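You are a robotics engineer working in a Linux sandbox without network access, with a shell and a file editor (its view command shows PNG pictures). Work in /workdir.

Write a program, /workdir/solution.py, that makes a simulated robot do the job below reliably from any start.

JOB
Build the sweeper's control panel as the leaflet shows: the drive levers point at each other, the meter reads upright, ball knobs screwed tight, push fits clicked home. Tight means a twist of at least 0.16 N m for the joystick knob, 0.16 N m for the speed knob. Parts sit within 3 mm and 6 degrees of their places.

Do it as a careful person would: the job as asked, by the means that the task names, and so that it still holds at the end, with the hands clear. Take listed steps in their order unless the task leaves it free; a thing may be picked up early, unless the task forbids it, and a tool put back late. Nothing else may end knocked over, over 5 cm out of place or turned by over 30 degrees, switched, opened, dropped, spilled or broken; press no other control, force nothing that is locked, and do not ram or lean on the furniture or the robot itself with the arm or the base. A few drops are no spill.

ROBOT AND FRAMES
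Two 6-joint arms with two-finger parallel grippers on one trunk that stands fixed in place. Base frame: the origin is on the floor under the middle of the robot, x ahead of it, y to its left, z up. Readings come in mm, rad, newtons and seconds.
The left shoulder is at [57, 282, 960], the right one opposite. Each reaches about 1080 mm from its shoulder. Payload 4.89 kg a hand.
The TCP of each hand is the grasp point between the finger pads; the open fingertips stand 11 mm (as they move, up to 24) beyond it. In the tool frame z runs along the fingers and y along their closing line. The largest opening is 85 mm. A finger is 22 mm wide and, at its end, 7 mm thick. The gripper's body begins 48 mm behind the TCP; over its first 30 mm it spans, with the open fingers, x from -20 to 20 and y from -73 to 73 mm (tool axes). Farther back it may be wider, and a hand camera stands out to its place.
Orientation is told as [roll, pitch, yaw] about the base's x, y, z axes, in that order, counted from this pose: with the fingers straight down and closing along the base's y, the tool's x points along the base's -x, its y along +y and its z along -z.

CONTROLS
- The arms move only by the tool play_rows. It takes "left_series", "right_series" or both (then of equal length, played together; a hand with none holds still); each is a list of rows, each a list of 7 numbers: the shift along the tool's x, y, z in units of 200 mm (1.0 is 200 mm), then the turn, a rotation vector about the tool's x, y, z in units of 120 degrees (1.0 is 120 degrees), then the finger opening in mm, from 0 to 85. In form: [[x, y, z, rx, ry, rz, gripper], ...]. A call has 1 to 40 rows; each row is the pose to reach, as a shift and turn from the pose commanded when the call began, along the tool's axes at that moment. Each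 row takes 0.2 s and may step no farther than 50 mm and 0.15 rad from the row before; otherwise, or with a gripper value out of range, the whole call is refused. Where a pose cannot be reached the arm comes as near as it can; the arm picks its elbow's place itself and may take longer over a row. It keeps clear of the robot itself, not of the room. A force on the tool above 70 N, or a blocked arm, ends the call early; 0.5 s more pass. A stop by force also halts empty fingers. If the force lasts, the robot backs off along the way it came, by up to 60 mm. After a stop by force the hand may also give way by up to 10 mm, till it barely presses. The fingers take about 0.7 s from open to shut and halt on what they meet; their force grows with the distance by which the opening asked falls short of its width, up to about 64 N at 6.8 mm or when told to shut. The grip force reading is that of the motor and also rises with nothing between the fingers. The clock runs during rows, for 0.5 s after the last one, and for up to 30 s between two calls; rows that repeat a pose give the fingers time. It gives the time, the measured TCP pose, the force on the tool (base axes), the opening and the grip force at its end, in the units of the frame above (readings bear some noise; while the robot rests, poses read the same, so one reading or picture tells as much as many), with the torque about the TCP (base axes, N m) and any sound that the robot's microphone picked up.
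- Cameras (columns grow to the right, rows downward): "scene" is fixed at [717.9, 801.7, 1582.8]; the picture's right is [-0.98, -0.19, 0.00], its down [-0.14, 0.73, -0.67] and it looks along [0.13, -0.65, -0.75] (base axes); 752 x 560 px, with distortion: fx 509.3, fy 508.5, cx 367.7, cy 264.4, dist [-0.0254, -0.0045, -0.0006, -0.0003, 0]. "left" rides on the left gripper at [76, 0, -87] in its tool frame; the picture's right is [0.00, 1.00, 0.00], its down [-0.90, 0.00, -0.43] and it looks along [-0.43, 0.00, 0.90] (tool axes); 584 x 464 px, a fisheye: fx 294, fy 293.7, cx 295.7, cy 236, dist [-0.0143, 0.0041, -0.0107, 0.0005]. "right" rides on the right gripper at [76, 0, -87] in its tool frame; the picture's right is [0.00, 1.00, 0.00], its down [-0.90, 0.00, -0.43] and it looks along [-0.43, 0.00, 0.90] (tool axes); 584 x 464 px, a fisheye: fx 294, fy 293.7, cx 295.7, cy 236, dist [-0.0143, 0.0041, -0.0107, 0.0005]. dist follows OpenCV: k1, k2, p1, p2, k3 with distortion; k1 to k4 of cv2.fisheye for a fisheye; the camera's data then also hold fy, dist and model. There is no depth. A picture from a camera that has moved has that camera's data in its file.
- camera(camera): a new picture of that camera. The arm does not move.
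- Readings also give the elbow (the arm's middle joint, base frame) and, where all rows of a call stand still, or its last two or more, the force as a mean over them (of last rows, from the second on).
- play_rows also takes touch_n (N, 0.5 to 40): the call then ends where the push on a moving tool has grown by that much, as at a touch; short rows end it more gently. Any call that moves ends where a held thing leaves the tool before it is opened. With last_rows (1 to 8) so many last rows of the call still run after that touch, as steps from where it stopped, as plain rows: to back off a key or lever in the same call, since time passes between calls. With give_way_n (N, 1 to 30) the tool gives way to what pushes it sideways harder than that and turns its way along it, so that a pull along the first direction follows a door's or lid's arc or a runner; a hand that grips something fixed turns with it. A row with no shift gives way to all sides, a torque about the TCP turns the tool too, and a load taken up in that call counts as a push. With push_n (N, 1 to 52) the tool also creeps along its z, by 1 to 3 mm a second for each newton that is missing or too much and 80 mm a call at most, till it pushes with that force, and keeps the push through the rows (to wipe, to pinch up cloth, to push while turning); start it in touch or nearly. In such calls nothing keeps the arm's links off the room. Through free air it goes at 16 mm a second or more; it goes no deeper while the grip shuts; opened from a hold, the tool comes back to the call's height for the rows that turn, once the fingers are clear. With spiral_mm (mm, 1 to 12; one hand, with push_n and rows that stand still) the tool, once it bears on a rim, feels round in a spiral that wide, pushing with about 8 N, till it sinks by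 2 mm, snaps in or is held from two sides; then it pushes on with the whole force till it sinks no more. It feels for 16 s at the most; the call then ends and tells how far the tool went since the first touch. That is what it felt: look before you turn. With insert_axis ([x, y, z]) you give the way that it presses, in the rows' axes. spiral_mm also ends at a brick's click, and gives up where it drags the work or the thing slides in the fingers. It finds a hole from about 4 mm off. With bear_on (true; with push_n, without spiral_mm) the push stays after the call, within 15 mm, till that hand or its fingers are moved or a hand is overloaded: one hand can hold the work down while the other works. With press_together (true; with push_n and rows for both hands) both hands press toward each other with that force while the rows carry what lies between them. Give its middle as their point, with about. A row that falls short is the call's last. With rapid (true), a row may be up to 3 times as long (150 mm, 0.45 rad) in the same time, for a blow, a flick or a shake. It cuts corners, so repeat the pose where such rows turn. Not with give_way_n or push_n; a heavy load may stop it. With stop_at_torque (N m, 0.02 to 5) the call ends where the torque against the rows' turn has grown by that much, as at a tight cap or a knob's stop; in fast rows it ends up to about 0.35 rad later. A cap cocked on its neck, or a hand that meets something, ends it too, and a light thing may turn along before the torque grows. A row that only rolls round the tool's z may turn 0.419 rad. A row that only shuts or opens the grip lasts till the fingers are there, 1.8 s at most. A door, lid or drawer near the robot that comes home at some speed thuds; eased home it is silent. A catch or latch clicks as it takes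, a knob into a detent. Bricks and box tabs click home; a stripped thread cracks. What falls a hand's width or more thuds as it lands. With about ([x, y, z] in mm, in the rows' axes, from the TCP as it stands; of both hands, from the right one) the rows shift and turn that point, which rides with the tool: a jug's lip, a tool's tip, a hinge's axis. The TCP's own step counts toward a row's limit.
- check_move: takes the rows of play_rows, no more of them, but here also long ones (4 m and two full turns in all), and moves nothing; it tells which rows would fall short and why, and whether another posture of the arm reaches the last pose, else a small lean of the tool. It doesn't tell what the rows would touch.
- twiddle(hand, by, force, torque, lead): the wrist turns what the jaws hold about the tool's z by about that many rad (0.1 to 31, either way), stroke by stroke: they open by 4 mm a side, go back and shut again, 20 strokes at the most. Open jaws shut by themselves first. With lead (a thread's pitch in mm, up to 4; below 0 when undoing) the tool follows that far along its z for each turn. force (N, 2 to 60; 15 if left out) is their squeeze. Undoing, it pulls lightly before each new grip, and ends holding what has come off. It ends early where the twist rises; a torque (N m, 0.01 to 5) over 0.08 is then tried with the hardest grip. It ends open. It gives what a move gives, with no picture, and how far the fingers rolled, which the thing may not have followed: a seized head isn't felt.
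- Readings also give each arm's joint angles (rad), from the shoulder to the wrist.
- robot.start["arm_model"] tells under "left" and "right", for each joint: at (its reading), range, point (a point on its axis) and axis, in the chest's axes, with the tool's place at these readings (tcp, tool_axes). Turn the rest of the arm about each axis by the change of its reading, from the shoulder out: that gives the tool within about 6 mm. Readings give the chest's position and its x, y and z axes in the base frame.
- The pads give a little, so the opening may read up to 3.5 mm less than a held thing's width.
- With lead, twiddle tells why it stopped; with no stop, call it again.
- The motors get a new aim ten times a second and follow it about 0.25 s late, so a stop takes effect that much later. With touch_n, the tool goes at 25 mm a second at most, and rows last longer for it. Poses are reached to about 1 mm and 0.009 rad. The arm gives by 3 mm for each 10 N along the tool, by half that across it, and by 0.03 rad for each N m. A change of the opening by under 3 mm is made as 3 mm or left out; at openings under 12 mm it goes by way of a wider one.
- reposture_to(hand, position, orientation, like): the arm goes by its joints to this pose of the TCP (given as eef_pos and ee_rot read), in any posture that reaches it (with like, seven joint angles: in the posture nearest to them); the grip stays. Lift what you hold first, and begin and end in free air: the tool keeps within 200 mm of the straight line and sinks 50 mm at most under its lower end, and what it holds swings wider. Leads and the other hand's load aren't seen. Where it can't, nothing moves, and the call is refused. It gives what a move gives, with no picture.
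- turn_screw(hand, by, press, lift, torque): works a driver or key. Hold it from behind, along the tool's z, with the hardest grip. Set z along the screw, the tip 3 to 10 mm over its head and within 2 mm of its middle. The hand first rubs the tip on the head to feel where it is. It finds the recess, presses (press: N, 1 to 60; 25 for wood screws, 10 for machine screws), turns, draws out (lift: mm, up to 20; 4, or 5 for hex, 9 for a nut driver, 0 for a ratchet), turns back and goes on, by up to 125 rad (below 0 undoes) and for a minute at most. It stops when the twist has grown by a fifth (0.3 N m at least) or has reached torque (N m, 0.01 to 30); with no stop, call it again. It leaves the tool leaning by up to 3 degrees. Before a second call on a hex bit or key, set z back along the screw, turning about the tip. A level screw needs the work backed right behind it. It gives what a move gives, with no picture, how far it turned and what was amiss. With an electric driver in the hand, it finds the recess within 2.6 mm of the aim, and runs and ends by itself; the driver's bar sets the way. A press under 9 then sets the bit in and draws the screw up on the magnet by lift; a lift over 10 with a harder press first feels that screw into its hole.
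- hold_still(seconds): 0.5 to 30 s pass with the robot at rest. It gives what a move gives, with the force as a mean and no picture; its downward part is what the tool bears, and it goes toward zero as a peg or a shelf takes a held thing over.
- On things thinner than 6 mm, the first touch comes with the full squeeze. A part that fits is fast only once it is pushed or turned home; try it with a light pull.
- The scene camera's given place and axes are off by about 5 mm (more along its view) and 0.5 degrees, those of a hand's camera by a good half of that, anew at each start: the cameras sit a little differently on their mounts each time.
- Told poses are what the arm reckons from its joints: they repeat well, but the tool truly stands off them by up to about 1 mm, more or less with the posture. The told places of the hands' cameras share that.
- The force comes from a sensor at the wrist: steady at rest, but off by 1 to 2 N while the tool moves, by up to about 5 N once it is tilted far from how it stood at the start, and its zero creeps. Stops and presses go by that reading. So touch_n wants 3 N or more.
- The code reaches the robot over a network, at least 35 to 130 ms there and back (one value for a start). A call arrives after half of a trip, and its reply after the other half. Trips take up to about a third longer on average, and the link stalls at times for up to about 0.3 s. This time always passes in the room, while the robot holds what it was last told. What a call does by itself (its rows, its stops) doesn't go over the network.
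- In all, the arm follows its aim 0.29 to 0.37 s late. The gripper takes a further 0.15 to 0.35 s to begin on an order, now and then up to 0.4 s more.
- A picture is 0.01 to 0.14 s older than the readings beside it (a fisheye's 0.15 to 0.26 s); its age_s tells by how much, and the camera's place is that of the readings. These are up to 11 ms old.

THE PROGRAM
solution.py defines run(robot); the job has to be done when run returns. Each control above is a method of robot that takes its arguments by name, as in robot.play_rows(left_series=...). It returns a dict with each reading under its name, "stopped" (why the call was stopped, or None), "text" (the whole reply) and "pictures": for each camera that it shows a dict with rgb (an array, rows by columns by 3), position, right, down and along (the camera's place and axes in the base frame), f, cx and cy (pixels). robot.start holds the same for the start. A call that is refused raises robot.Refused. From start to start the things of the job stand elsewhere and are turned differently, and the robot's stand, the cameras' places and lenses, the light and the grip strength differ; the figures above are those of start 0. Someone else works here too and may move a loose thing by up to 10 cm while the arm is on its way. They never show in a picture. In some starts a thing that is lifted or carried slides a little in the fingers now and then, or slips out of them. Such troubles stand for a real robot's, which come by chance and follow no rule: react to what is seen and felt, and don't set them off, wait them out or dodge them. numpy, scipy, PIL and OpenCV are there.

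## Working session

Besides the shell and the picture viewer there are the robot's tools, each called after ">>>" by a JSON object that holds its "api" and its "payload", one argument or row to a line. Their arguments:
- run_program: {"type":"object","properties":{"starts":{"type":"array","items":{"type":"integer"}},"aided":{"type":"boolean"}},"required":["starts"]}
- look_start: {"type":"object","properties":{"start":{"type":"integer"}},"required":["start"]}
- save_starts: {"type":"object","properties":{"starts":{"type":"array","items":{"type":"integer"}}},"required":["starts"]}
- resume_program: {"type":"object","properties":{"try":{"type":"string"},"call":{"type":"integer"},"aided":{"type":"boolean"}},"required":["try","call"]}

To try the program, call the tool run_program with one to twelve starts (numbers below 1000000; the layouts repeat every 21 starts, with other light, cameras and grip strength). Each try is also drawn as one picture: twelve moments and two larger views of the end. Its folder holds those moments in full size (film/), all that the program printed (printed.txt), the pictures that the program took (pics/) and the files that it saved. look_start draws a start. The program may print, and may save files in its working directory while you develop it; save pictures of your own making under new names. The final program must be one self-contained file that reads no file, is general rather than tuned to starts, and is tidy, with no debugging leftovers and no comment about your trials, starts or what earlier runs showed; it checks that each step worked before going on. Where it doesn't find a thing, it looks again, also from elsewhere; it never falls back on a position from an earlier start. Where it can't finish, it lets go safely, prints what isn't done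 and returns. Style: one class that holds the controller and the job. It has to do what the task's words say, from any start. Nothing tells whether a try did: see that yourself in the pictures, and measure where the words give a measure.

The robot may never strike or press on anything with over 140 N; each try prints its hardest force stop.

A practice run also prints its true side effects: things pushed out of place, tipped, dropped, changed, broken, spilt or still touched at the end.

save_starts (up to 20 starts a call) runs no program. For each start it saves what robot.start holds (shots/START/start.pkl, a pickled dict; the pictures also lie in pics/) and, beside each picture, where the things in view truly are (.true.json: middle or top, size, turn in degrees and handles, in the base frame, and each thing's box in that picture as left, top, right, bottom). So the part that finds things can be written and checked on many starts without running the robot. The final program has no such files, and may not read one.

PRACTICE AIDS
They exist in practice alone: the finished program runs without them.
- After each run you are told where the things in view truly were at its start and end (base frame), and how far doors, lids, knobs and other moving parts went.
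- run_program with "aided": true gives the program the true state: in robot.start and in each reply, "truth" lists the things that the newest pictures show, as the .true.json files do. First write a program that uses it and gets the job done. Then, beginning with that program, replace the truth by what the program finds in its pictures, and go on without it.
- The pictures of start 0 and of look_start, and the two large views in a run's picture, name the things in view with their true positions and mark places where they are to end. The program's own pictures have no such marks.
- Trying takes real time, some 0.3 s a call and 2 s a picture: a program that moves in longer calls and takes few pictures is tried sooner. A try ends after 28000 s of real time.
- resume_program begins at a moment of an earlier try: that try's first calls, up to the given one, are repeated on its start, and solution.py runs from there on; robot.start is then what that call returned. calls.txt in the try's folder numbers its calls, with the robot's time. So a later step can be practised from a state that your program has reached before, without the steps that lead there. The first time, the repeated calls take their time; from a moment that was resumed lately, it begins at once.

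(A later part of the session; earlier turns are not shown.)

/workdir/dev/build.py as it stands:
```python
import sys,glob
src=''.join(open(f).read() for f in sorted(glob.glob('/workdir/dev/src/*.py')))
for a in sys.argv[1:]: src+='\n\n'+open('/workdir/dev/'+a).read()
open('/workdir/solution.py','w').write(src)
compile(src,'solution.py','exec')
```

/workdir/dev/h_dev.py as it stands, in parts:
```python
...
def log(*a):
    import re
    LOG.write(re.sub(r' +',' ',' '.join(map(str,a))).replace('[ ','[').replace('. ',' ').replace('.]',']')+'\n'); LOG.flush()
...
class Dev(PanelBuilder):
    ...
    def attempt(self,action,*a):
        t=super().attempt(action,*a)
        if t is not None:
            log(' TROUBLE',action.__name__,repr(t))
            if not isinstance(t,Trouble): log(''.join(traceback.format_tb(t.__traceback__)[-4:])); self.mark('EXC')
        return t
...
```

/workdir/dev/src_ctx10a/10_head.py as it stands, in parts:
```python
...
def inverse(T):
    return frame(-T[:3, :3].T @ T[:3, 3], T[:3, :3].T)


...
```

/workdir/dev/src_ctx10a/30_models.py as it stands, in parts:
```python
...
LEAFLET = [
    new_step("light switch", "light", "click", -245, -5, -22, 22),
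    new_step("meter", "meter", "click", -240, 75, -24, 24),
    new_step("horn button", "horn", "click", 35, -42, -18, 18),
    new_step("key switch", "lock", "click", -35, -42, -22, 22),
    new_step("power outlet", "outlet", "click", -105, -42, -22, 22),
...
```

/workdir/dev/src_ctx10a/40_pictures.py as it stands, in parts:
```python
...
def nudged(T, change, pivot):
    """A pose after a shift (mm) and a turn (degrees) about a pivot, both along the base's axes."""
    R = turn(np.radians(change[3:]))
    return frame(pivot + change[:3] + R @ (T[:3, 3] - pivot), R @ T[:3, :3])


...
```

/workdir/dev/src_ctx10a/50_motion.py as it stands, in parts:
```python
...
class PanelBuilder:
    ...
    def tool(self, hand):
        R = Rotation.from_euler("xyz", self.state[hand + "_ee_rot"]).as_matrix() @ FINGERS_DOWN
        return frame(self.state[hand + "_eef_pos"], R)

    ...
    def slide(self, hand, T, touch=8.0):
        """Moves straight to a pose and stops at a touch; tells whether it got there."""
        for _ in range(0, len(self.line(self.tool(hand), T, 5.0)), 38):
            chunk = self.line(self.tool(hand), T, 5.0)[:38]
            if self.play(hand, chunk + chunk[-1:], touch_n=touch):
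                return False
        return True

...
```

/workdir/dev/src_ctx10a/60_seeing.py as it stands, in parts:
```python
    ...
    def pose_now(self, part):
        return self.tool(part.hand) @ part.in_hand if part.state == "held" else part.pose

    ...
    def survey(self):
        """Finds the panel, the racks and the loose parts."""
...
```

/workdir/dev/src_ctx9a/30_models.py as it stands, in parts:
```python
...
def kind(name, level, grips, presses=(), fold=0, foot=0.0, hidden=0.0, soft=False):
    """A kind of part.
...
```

>>> {"api": "run_program", "payload": {
  "starts": [108,110,112,113,115,116],
  "aided": true
}}

```text
start 108: the program ran to its end; ended at 131 s after 70 calls; force stops 0; side effects: none; picture: runs/032_start108/film.png
truly, at the start (base frame, mm): control panel middle [808.0, 22.0, 819.0], turned -85.0 degrees; drive lever middle [892.0, 499.0, 835.0], turned -88.0 degrees; lever seal middle [811.0, 526.0, 755.0], turned -102.0 degrees; drive lever middle [952.0, 500.0, 835.0], turned -88.0 degrees; lever seal middle [797.0, 375.0, 755.0], turned -81.0 degrees; joystick boot middle [796.0, -531.0, 769.0], turned -59.0 degrees; grab bar middle [1065.0, -219.0, 822.0], turned -89.0 degrees; grab bar middle [995.0, -220.0, 822.0], turned -89.0 degrees; hand rest middle [1012.0, 492.0, 812.0], turned -88.0 degrees; battery meter middle [669.0, 497.0, 767.0], turned -46.0 degrees; light switch middle [697.0, 416.0, 768.0], turned -113.0 degrees; horn button middle [723.0, -328.0, 766.0], turned -113.0 degrees; key switch middle [718.0, -459.0, 766.0], turned -114.0 degrees; ignition key middle [707.0, -535.0, 775.0], turned -108.0 degrees; power outlet middle [777.0, -326.0, 765.0], turned -94.0 degrees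; outlet cover middle [887.0, -473.0, 760.0], turned -125.0 degrees
truly, at the end (base frame, mm): control panel middle [808.0, 22.0, 819.0], turned -85.0 degrees; drive lever middle [892.0, 499.0, 835.0], turned -88.0 degrees; lever seal middle [811.0, 526.0, 755.0], turned -102.0 degrees; drive lever middle [952.0, 500.0, 835.0], turned -88.0 degrees; lever seal middle [797.0, 375.0, 755.0], turned -81.0 degrees; grab bar middle [1065.0, -219.0, 822.0], turned -89.0 degrees; grab bar middle [995.0, -220.0, 822.0], turned -89.0 degrees; hand rest middle [1012.0, 492.0, 812.0], turned -88.0 degrees; battery meter middle [863.0, 267.0, 783.0], turned -85.0 degrees; light switch middle [697.0, 416.0, 768.0], turned -113.0 degrees; horn button middle [723.0, -328.0, 766.0], turned -113.0 degrees; key switch middle [763.0, 53.0, 784.0], turned -86.0 degrees; ignition key middle [707.0, -535.0, 775.0], turned -108.0 degrees; outlet cover middle [887.0, -473.0, 760.0], turned -125.0 degrees; speed knob middle [919.0, -333.0, 763.0], turned -118.0 degrees; broom knob middle [923.0, -545.0, 762.0], turned -64.0 degrees
None !p21
None !p15

start 110: the program ran to its end; ended at 136 s after 73 calls; force stops 0; side effects: none; picture: runs/032_start110/film.png
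truly, at the start (base frame, mm): control panel middle [811.0, 25.0, 819.0], turned -89.0 degrees; drive lever middle [897.0, 461.0, 835.0], turned -95.0 degrees; lever seal middle [783.0, 504.0, 755.0], turned -104.0 degrees; drive lever middle [957.0, 455.0, 835.0], turned -95.0 degrees; lever seal middle [785.0, 440.0, 755.0], turned -91.0 degrees; joystick boot middle [796.0, -565.0, 769.0], turned -87.0 degrees; grab bar middle [1099.0, -222.0, 822.0], turned -92.0 degrees; grab bar middle [1029.0, -219.0, 822.0], turned -92.0 degrees; hand rest middle [1015.0, 439.0, 812.0], turned -95.0 degrees; battery meter middle [668.0, 512.0, 767.0], turned -95.0 degrees; light switch middle [713.0, 381.0, 768.0], turned -84.0 degrees; horn button middle [662.0, -313.0, 766.0], turned -76.0 degrees; key switch middle [705.0, -447.0, 766.0], turned -108.0 degrees; ignition key middle [702.0, -547.0, 775.0], turned -124.0 degrees; power outlet middle [818.0, -331.0, 765.0], turned -56.0 degrees; outlet cover middle [646.0, -426.0, 760.0], turned -95.0 degrees
truly, at the end (base frame, mm): control panel middle [811.0, 25.0, 819.0], turned -89.0 degrees; drive lever middle [897.0, 461.0, 835.0], turned -95.0 degrees; lever seal middle [783.0, 504.0, 755.0], turned -104.0 degrees; drive lever middle [957.0, 455.0, 835.0], turned -95.0 degrees; lever seal middle [785.0, 440.0, 755.0], turned -91.0 degrees; grab bar middle [1099.0, -222.0, 822.0], turned -92.0 degrees; grab bar middle [1029.0, -219.0, 822.0], turned -92.0 degrees; hand rest middle [1015.0, 439.0, 812.0], turned -95.0 degrees; battery meter middle [883.0, 266.0, 783.0], turned -89.0 degrees; light switch middle [713.0, 381.0, 768.0], turned -84.0 degrees; horn button middle [662.0, -313.0, 766.0], turned -76.0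 degrees; key switch middle [769.0, 59.0, 784.0], turned -89.0 degrees; outlet cover middle [646.0, -426.0, 760.0], turned -95.0 degrees; joystick knob middle [954.0, -304.0, 766.0], turned -121.0 degrees; broom knob middle [981.0, -506.0, 762.0], turned -99.0 degrees; brake grip middle [971.0, -379.0, 767.0], turned -92.0 degrees
None !p21
None !p14

start 112: the program ran to its end; ended at 135 s after 73 calls; force stops 0; side effects: none; picture: runs/032_start112/film.png
truly, at the start (base frame, mm): control panel middle [805.0, 6.0, 819.0], turned -82.0 degrees; drive lever middle [870.0, 477.0, 835.0], turned -88.0 degrees; lever seal middle [748.0, 510.0, 755.0], turned -71.0 degrees; drive lever middle [930.0, 479.0, 835.0], turned -88.0 degrees; lever seal middle [791.0, 366.0, 755.0], turned -68.0 degrees; joystick boot middle [838.0, -565.0, 769.0], turned -97.0 degrees; grab bar middle [1121.0, -216.0, 822.0], turned -89.0 degrees; grab bar middle [1052.0, -217.0, 822.0], turned -89.0 degrees; hand rest middle [990.0, 471.0, 812.0], turned -88.0 degrees; battery meter middle [653.0, 461.0, 767.0], turned -79.0 degrees; light switch middle [675.0, 385.0, 768.0], turned -112.0 degrees; horn button middle [683.0, -335.0, 766.0], turned -87.0 degrees; key switch middle [704.0, -437.0, 766.0], turned -57.0 degrees; ignition key middle [726.0, -563.0, 775.0], turned -102.0 degrees; power outlet middle [810.0, -362.0, 765.0], turned -121.0 degrees; outlet cover middle [763.0, -435.0, 760.0], turned -104.0 degrees
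truly, at the end (base frame, mm): control panel middle [805.0, 6.0, 819.0], turned -82.0 degrees; drive lever middle [870.0, 477.0, 835.0], turned -88.0 degrees; lever seal middle [748.0, 510.0, 755.0], turned -71.0 degrees; drive lever middle [930.0, 479.0, 835.0], turned -88.0 degrees; lever seal middle [791.0, 366.0, 755.0], turned -68.0 degrees; joystick boot middle [838.0, -565.0, 769.0], turned -97.0 degrees; grab bar middle [1121.0, -216.0, 822.0], turned -89.0 degrees; grab bar middle [1052.0, -217.0, 822.0], turned -89.0 degrees; hand rest middle [990.0, 471.0, 812.0], turned -88.0 degrees; battery meter middle [845.0, 254.0, 783.0], turned -82.0 degrees; light switch middle [675.0, 385.0, 768.0], turned -112.0 degrees; horn button middle [683.0, -335.0, 766.0], turned -87.0 degrees; key switch middle [759.0, 34.0, 784.0], turned -82.0 degrees; ignition key middle [726.0, -563.0, 775.0], turned -102.0 degrees; power outlet middle [810.0, -362.0, 765.0], turned -121.0 degrees; outlet cover middle [763.0, -435.0, 760.0], turned -104.0 degrees
None !p23
None !p16

start 113: the program ran to its end; ended at 135 s after 73 calls; force stops 0; side effects: none; picture: runs/032_start113/film.png
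truly, at the start (base frame, mm): control panel middle [848.0, 13.0, 819.0], turned -87.0 degrees; drive lever middle [904.0, 469.0, 835.0], turned -76.0 degrees; lever seal middle [764.0, 499.0, 755.0], turned -118.0 degrees; drive lever middle [963.0, 484.0, 835.0], turned -76.0 degrees; lever seal middle [794.0, 415.0, 755.0], turned -91.0 degrees; joystick boot middle [800.0, -543.0, 769.0], turned -80.0 degrees; grab bar middle [1095.0, -213.0, 822.0], turned -90.0 degrees; grab bar middle [1025.0, -212.0, 822.0], turned -90.0 degrees; hand rest middle [1023.0, 488.0, 812.0], turned -76.0 degrees; battery meter middle [668.0, 486.0, 767.0], turned -90.0 degrees; light switch middle [716.0, 383.0, 768.0], turned -124.0 degrees; horn button middle [658.0, -341.0, 766.0], turned -101.0 degrees; key switch middle [643.0, -393.0, 766.0], turned -89.0 degrees; ignition key middle [720.0, -531.0, 775.0], turned -90.0 degrees; power outlet middle [780.0, -326.0, 765.0], turned -121.0 degrees; outlet cover middle [779.0, -418.0, 760.0], turned -82.0 degrees
truly, at the end (base frame, mm): control panel middle [848.0, 13.0, 819.0], turned -87.0 degrees; drive lever middle [904.0, 469.0, 835.0], turned -76.0 degrees; lever seal middle [764.0, 499.0, 755.0], turned -118.0 degrees; drive lever middle [963.0, 484.0, 835.0], turned -76.0 degrees; lever seal middle [794.0, 415.0, 755.0], turned -91.0 degrees; joystick boot middle [800.0, -543.0, 769.0], turned -80.0 degrees; grab bar middle [1095.0, -213.0, 822.0], turned -90.0 degrees; grab bar middle [1025.0, -212.0, 822.0], turned -90.0 degrees; hand rest middle [1023.0, 488.0, 812.0], turned -76.0 degrees; battery meter middle [910.0, 256.0, 783.0], turned -87.0 degrees; light switch middle [716.0, 383.0, 768.0], turned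 -124.0 degrees; horn button middle [658.0, -341.0, 766.0], turned -101.0 degrees; key switch middle [804.0, 45.0, 784.0], turned -88.0 degrees; ignition key middle [720.0, -531.0, 775.0], turned -90.0 degrees; power outlet middle [780.0, -326.0, 765.0], turned -121.0 degrees; outlet cover middle [779.0, -418.0, 760.0], turned -82.0 degrees
None !p31
None !p15

start 115: the program ran to its end; ended at 135 s after 68 calls; force stops 0; side effects: none; picture: runs/032_start115/film.png
truly, at the start (base frame, mm): control panel middle [850.0, 28.0, 819.0], turned -89.0 degrees; drive lever middle [890.0, 446.0, 835.0], turned -82.0 degrees; lever seal middle [794.0, 513.0, 755.0], turned -96.0 degrees; drive lever middle [949.0, 455.0, 835.0], turned -82.0 degrees; lever seal middle [695.0, 400.0, 755.0], turned -101.0 degrees; joystick boot middle [804.0, -517.0, 769.0], turned -66.0 degrees; grab bar middle [1122.0, -229.0, 822.0], turned -89.0 degrees; grab bar middle [1052.0, -231.0, 822.0], turned -89.0 degrees; hand rest middle [1010.0, 453.0, 812.0], turned -82.0 degrees; battery meter middle [670.0, 472.0, 767.0], turned -90.0 degrees; light switch middle [673.0, 303.0, 768.0], turned -69.0 degrees; horn button middle [677.0, -372.0, 766.0], turned -72.0 degrees; key switch middle [695.0, -459.0, 766.0], turned -99.0 degrees; ignition key middle [662.0, -528.0, 775.0], turned -76.0 degrees; power outlet middle [845.0, -346.0, 765.0], turned -122.0 degrees; outlet cover middle [653.0, -313.0, 760.0], turned -83.0 degrees
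truly, at the end (base frame, mm): control panel middle [850.0, 28.0, 819.0], turned -89.0 degrees; drive lever middle [890.0, 446.0, 835.0], turned -82.0 degrees; lever seal middle [794.0, 513.0, 755.0], turned -96.0 degrees; drive lever middle [949.0, 455.0, 835.0], turned -82.0 degrees; lever seal middle [695.0, 400.0, 755.0], turned -101.0 degrees; grab bar middle [1122.0, -229.0, 822.0], turned -89.0 degrees; grab bar middle [1052.0, -231.0, 822.0], turned -89.0 degrees; hand rest middle [1010.0, 453.0, 812.0], turned -82.0 degrees; battery meter middle [919.0, 270.0, 783.0], turned -89.0 degrees; light switch middle [673.0, 303.0, 768.0], turned -69.0 degrees; horn button middle [677.0, -372.0, 766.0], turned -72.0 degrees; key switch middle [808.0, 62.0, 784.0], turned -89.0 degrees; ignition key middle [662.0, -528.0, 775.0], turned -76.0 degrees; power outlet middle [845.0, -346.0, 765.0], turned -122.0 degrees; outlet cover middle [653.0, -313.0, 760.0], turned -83.0 degrees; speed knob middle [761.0, -310.0, 763.0], turned -101.0 degrees
None !p20
None !p14

start 116: the program ran to its end; ended at 154 s after 81 calls; force stops 0; side effects: none; picture: runs/032_start116/film.png
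truly, at the start (base frame, mm): control panel middle [794.0, -24.0, 819.0], turned -79.0 degrees; drive lever middle [890.0, 456.0, 835.0], turned -84.0 degrees; lever seal middle [789.0, 501.0, 755.0], turned -87.0 degrees; drive lever middle [950.0, 462.0, 835.0], turned -84.0 degrees; lever seal middle [787.0, 427.0, 755.0], turned -104.0 degrees; joystick boot middle [782.0, -504.0, 769.0], turned -83.0 degrees; grab bar middle [1118.0, -201.0, 822.0], turned -96.0 degrees; grab bar middle [1048.0, -194.0, 822.0], turned -96.0 degrees; hand rest middle [1011.0, 458.0, 812.0], turned -84.0 degrees; battery meter middle [696.0, 463.0, 767.0], turned -94.0 degrees; light switch middle [750.0, 332.0, 768.0], turned -55.0 degrees; horn button middle [718.0, -363.0, 766.0], turned -107.0 degrees; key switch middle [706.0, -459.0, 766.0], turned -107.0 degrees; ignition key middle [696.0, -543.0, 775.0], turned -112.0 degrees; power outlet middle [782.0, -370.0, 765.0], turned -106.0 degrees; outlet cover middle [659.0, -366.0, 760.0], turned -72.0 degrees
truly, at the end (base frame, mm): control panel middle [794.0, -24.0, 819.0], turned -79.0 degrees; drive lever middle [890.0, 456.0, 835.0], turned -84.0 degrees; lever seal middle [789.0, 501.0, 755.0], turned -87.0 degrees; drive lever middle [950.0, 462.0, 835.0], turned -84.0 degrees; lever seal middle [787.0, 427.0, 755.0], turned -104.0 degrees; joystick boot middle [782.0, -504.0, 769.0], turned -83.0 degrees; grab bar middle [1118.0, -201.0, 822.0], turned -96.0 degrees; grab bar middle [1048.0, -194.0, 822.0], turned -96.0 degrees; hand rest middle [1011.0, 458.0, 812.0], turned -84.0 degrees; battery meter middle [821.0, 226.0, 783.0], turned -78.0 degrees; light switch middle [750.0, 332.0, 768.0], turned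 -55.0 degrees; horn button middle [718.0, -363.0, 766.0], turned -107.0 degrees; key switch middle [746.0, 2.0, 784.0], turned -80.0 degrees; ignition key middle [696.0, -543.0, 775.0], turned -112.0 degrees; power outlet middle [782.0, -370.0, 765.0], turned -106.0 degrees; outlet cover middle [659.0, -366.0, 760.0], turned -72.0 degrees
None p16T!p21
None !p16
```

```bash
cd /workdir/dev; for s in 108 110 112 113 115 116; do echo == $s; grep -A1 -B0 "touch=8\|inhand" ../runs/032_start$s/log.txt | grep "measure\|inhand" | cut -c1-100; done; cp -r src src_ctx11a; python build.py; python lint.py | grep -v shadows; wc ../solution.py; grep -n "#" ../solution.py | cut -c1-140; grep -n "open(\|pickle\|truth\|print(" ../solution.py
```

```text
== 108
 inhand v17 d=[0.7 -0.4 -0.2 -1.3 0.2 -0.4] n149 s 0.79 w 58.5 tilt 0 views 1
 measure v18 d=[0.4 0.5 0 0 0 -0.2] n92 s 0.74 a 0.80 
 inhand v21 d=[-0.5 0.5 0.7 0.5 0.1 0.8] n59 s 0.83 w 32.0 tilt 0 views 1
 measure v22 d=[-0.5 -0.7 0 -0 0 0.1] n58 s 0.56 a 0.99 
== 110
 inhand v17 d=[0.7 -0.1 -0.1 -1.3 -0 0.2] n141 s 0.77 w 58.8 tilt 0 views 1
 measure v18 d=[0.4 -1.1 -0 -0 -0 -0 ] n84 s 0.85 a 0.79 
 inhand v21 d=[-0.4 -0 0 0 0.1 0.2] n60 s 0.75 w 31.6 tilt 0 views 1
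 measure v22 d=[-0.2 -0.7 -0 0 0 -0.1] n60 s 0.41 a 0.99 
== 112
 inhand v17 d=[-1 -0.5 -0.3 -1.2 0 0.2] n146 s 0.80 w 58.8 tilt 1 views 1
 measure v18 d=[0.1 0.2 0 -0 -0 -0.1] n92 s 0.77 a 0.86 
 inhand v21 d=[-0.2 0.4 0.2 0.2 -0.1 -1 ] n58 s 0.48 w 31.2 tilt 0 views 1
 measure v22 d=[-0.2 -0 -0 0 -0 -0 ] n58 s 0.61 a 0.92 
== 113
 inhand v17 d=[1.2 -0.2 -0.2 -1.1 -0.3 0.1] n135 s 0.84 w 58.4 tilt 0 views 1
 measure v18 d=[0.1 -0.4 -0 0 -0 -0.2] n82 s 0.78 a 0.73 
 inhand v20 d=[-0.4 0.6 0.2 0 0 1.3] n58 s 0.87 w 32.0 tilt 0 views 1
 measure v21 d=[-0.1 -0 0 -0 0 -0.7] n62 s 0.79 a 0.99 
== 115
 inhand v17 d=[-0.7 -0.5 -0.2 -1.2 -0.2 0.5] n140 s 0.77 w 58.3 tilt 0 views 1
 measure v18 d=[0.3 -0.8 -0 -0 -0 0.1] n83 s 0.78 a 0.69 
 inhand v20 d=[0.3 -0.1 0 0.1 -0 1.5] n57 s 0.72 w 31.6 tilt 0 views 1
 measure v21 d=[0 0 -0 -0 0 -0.7] n57 s 0.49 a 0.98 
== 116
 inhand v17 d=[0.6 -1.3 -0 -1.3 -0.3 0.1] n139 s 0.80 w 58.3 tilt 0 views 1
 measure v18 d=[-0.2 -0.5 0 0 0 0.5] n87 s 0.80 a 0.77 
 inhand v22 d=[-0.5 0.2 0.3 0.2 0 1.2] n61 s 0.74 w 31.9 tilt 0 views 1
 measure v23 d=[-0.6 -0.9 0 0 -0 0 ] n61 s 0.49 a 1.00 
unused ['run', '__init__']
fields []
[] 2261
  2260  14641 118639 ../solution.py
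39:# ---------------------------------------------------------------- geometry
116:# ---------------------------------------------------------------- shapes, as lists of convex solids
370:# ---------------------------------------------------------------- the things of the job
372:# For each colour the least and the most of its tints, and their slack.
551:# What stands in each rack, and the rack itself.
612:# Viewpoints, as x, y toward the hand's side, z, yaw and pitch.
623:# ---------------------------------------------------------------- pictures
844:# ---------------------------------------------------------------- finding things that stand as supplied
960:# ---------------------------------------------------------------- finding things that have fallen
1131:    # ------------------------------------------------------------ arm model
1194:    # ------------------------------------------------------------ motion
1314:    # ------------------------------------------------------------ planning
1596:    # ------------------------------------------------------------ seeing
1921:    # ------------------------------------------------------------ handling
2091:    # ------------------------------------------------------------ fitting
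2227:                print(f"{step.name}: {trouble}")
2256:        print(f"Not done: {', '.join(undone)} ({trouble})" if undone else "The panel is built.")
```

```bash
cd /workdir/dev; cat > h_x.py <<'E'
def run(robot):
    b=Dev(robot); b.survey(); sq=b.square_up
    def bad(hand,spot):
        p=b.held[hand]; T=b.pose_now(p); k=7 if robot.start['left_eef_pos'][0]%2>1 else -7
        b.slide(hand,nudged(b.tool(hand),np.r_[0,0,0,0,0,k],T[:3,3])); p.in_hand=inverse(b.tool(hand))@T
        log('forced',k); b.loud=True; sq(hand,spot); b.loud=False
    b.square_up=bad
    for st in LEAFLET:
        if st.kind.name in ('meter','lock'):
            b.tag=st.name; b.marks=[]; b.goal=None; log('==',st.name,b.calls); print(b.attempt(b.do_step,st),''.join(b.marks))
E
python build.py h_dev.py h_x.py
```

```text
(no output)
```

>>> {"api": "run_program", "payload": {
  "starts": [108,115],
  "aided": true
}}

```text
start 108: the program ran to its end; ended at 141 s after 77 calls; force stops 0; side effects: none; picture: runs/033_start108/film.png
truly, at the start (base frame, mm): control panel middle [808.0, 22.0, 819.0], turned -85.0 degrees; drive lever middle [892.0, 499.0, 835.0], turned -88.0 degrees; lever seal middle [811.0, 526.0, 755.0], turned -102.0 degrees; drive lever middle [952.0, 500.0, 835.0], turned -88.0 degrees; lever seal middle [797.0, 375.0, 755.0], turned -81.0 degrees; joystick boot middle [796.0, -531.0, 769.0], turned -59.0 degrees; grab bar middle [1065.0, -219.0, 822.0], turned -89.0 degrees; grab bar middle [995.0, -220.0, 822.0], turned -89.0 degrees; hand rest middle [1012.0, 492.0, 812.0], turned -88.0 degrees; battery meter middle [669.0, 497.0, 767.0], turned -46.0 degrees; light switch middle [697.0, 416.0, 768.0], turned -113.0 degrees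; horn button middle [723.0, -328.0, 766.0], turned -113.0 degrees; key switch middle [718.0, -459.0, 766.0], turned -114.0 degrees; ignition key middle [707.0, -535.0, 775.0], turned -108.0 degrees; power outlet middle [777.0, -326.0, 765.0], turned -94.0 degrees; outlet cover middle [887.0, -473.0, 760.0], turned -125.0 degrees
truly, at the end (base frame, mm): control panel middle [808.0, 22.0, 819.0], turned -85.0 degrees; drive lever middle [892.0, 499.0, 835.0], turned -88.0 degrees; lever seal middle [811.0, 526.0, 755.0], turned -102.0 degrees; drive lever middle [952.0, 500.0, 835.0], turned -88.0 degrees; lever seal middle [797.0, 375.0, 755.0], turned -81.0 degrees; grab bar middle [1065.0, -219.0, 822.0], turned -89.0 degrees; grab bar middle [995.0, -220.0, 822.0], turned -89.0 degrees; hand rest middle [1012.0, 492.0, 812.0], turned -88.0 degrees; battery meter middle [863.0, 267.0, 783.0], turned -84.0 degrees; light switch middle [697.0, 416.0, 768.0], turned -113.0 degrees; horn button middle [723.0, -328.0, 766.0], turned -113.0 degrees; key switch middle [763.0, 53.0, 784.0], turned -86.0 degrees; ignition key middle [707.0, -535.0, 775.0], turned -108.0 degrees; outlet cover middle [887.0, -473.0, 760.0], turned -125.0 degrees; speed knob middle [919.0, -333.0, 763.0], turned -118.0 degrees; broom knob middle [923.0, -545.0, 762.0], turned -64.0 degrees
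None !p21
None !p15

start 115: the program ran to its end; ended at 143 s after 73 calls; force stops 0; side effects: none; picture: runs/033_start115/film.png
truly, at the start (base frame, mm): control panel middle [850.0, 28.0, 819.0], turned -89.0 degrees; drive lever middle [890.0, 446.0, 835.0], turned -82.0 degrees; lever seal middle [794.0, 513.0, 755.0], turned -96.0 degrees; drive lever middle [949.0, 455.0, 835.0], turned -82.0 degrees; lever seal middle [695.0, 400.0, 755.0], turned -101.0 degrees; joystick boot middle [804.0, -517.0, 769.0], turned -66.0 degrees; grab bar middle [1122.0, -229.0, 822.0], turned -89.0 degrees; grab bar middle [1052.0, -231.0, 822.0], turned -89.0 degrees; hand rest middle [1010.0, 453.0, 812.0], turned -82.0 degrees; battery meter middle [670.0, 472.0, 767.0], turned -90.0 degrees; light switch middle [673.0, 303.0, 768.0], turned -69.0 degrees; horn button middle [677.0, -372.0, 766.0], turned -72.0 degrees; key switch middle [695.0, -459.0, 766.0], turned -99.0 degrees; ignition key middle [662.0, -528.0, 775.0], turned -76.0 degrees; power outlet middle [845.0, -346.0, 765.0], turned -122.0 degrees; outlet cover middle [653.0, -313.0, 760.0], turned -83.0 degrees
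truly, at the end (base frame, mm): control panel middle [850.0, 28.0, 819.0], turned -89.0 degrees; drive lever middle [890.0, 446.0, 835.0], turned -82.0 degrees; lever seal middle [794.0, 513.0, 755.0], turned -96.0 degrees; drive lever middle [949.0, 455.0, 835.0], turned -82.0 degrees; lever seal middle [695.0, 400.0, 755.0], turned -101.0 degrees; joystick boot middle [804.0, -517.0, 769.0], turned -66.0 degrees; grab bar middle [1122.0, -229.0, 822.0], turned -89.0 degrees; grab bar middle [1052.0, -231.0, 822.0], turned -89.0 degrees; hand rest middle [1010.0, 453.0, 812.0], turned -82.0 degrees; battery meter middle [919.0, 270.0, 783.0], turned -89.0 degrees; light switch middle [673.0, 303.0, 768.0], turned -69.0 degrees; horn button middle [677.0, -372.0, 766.0], turned -72.0 degrees; key switch middle [808.0, 62.0, 784.0], turned -89.0 degrees; ignition key middle [662.0, -528.0, 775.0], turned -76.0 degrees; power outlet middle [845.0, -346.0, 765.0], turned -122.0 degrees; outlet cover middle [653.0, -313.0, 760.0], turned -83.0 degrees
None !p15
None !p14
```

```bash
cd /workdir/dev; for s in 108 115; do echo == $s; grep -A7 "forced" ../runs/033_start$s/log.txt | cut -c1-130; done
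```

```text
== 108
forced -7
 measure v18 d=[-0.1 -0.5 -0 -0 0 -7.2] n94 s 0.74 a 0.77 
 [49 96s] play touch=8 [0.1 1 1 -0.2 -0 7.2] F [0.1 0.4 -0.2] w 58.5 g 51.6 
 measure v19 d=[-0.3 -0.4 -0 -0 0 -7.4] n93 s 0.75 a 0.77 
 [52 100s] play [0.6 1.2 -0.5 -0.1 -0.2 7.2] F [-7.4 1.5 21.2] w 58.5 g 50.9 heard: snap
 push (46, 1.0) 21
== key switch 55
 plan right part [718.6 -457.7 750 -90 0 ] tool [718.6 -457.7 797.3] z [0 0 -10] w31 pt(0, 0, 30) -> GOAL [764.8 53.8 768 -85.3 0 
--
forced -7
 measure v23 d=[-0.6 -0.1 -0 0 0 -6.2] n59 s 0.62 a 0.99 
 [72 134s] play touch=8 [0.1 0.5 1.6 0.1 0.3 6 ] F [0.3 -0.8 0.4] w 32.0 g 44.0 
 measure v24 d=[-0.3 -0.3 -0 0 -0 -6.7] n59 s 0.55 a 0.99 
 [74 136s] play [0.3 0.6 0.3 0.1 0.3 6 ] F [-3.5 -3.5 15 ] w 32.0 g 44.4 heard: snap
 push (46, 1.0) 15
== 115
forced 7
 measure v18 d=[-0.1 -0.9 0 -0 0 7.5] n87 s 0.79 a 0.77 
 [48 98s] play touch=8 [0.3 1.9 1.8 0.5 0.1 -7.4] F [-0.3 -0.7 2.4] w 58.9 g 32.8 
 measure v19 d=[0.4 -1.2 0 -0 0.1 8.4] n82 s 0.78 a 0.71 
 [50 100s] play [0.7 1.7 0.1 0.6 0 -7.5] F [-4.1 0 14.6] w 58.9 g 33.1 heard: snap
 push (46, 1.0) 15
== key switch 53
 plan right part [695.6 -459.3 750 -90 0 ] tool [695.6 -459.3 797.3] z [0 0 -10] w31 pt(0, 0, 30) -> GOAL [807.9 61.6 768 -88.4 0 
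--
forced 7
 measure v22 d=[0.5 0.1 -0 0 0 7 ] n59 s 0.51 a 0.97 
 [68 136s] play touch=8 [0.6 0.5 1.3 0 -0.1 -7 ] F [0 0.2 0.2] w 32.1 g 33.6 
 measure v23 d=[0.2 0.2 -0 0 0 7 ] n60 s 0.66 a 0.97 
 [70 138s] play [0.4 0.8 0 0.1 -0 -6.9] F [-3.2 -2.2 14.4] w 32.1 g 34.0 heard: snap
 push (46, 1.0) 14
```

```bash
cd /workdir/dev; python build.py; python lint.py | grep -v shadows; md5sum ../solution.py; cp ../solution.py /workdir/dev/final_a.py; tail -8 ../solution.py
```

```text
unused ['run', '__init__']
fields []
[] 2261
4870761dd90007e06823000f9f41085a  ../solution.py
            self.attempt(self.park, hand)
        done = [part.step.name for part in self.parts if part.state == "fitted"]
        undone = [step.name for step in LEAFLET if step.name not in done]
        print(f"Not done: {', '.join(undone)} ({trouble})" if undone else "The panel is built.")


def run(robot):
    PanelBuilder(robot).build()
```

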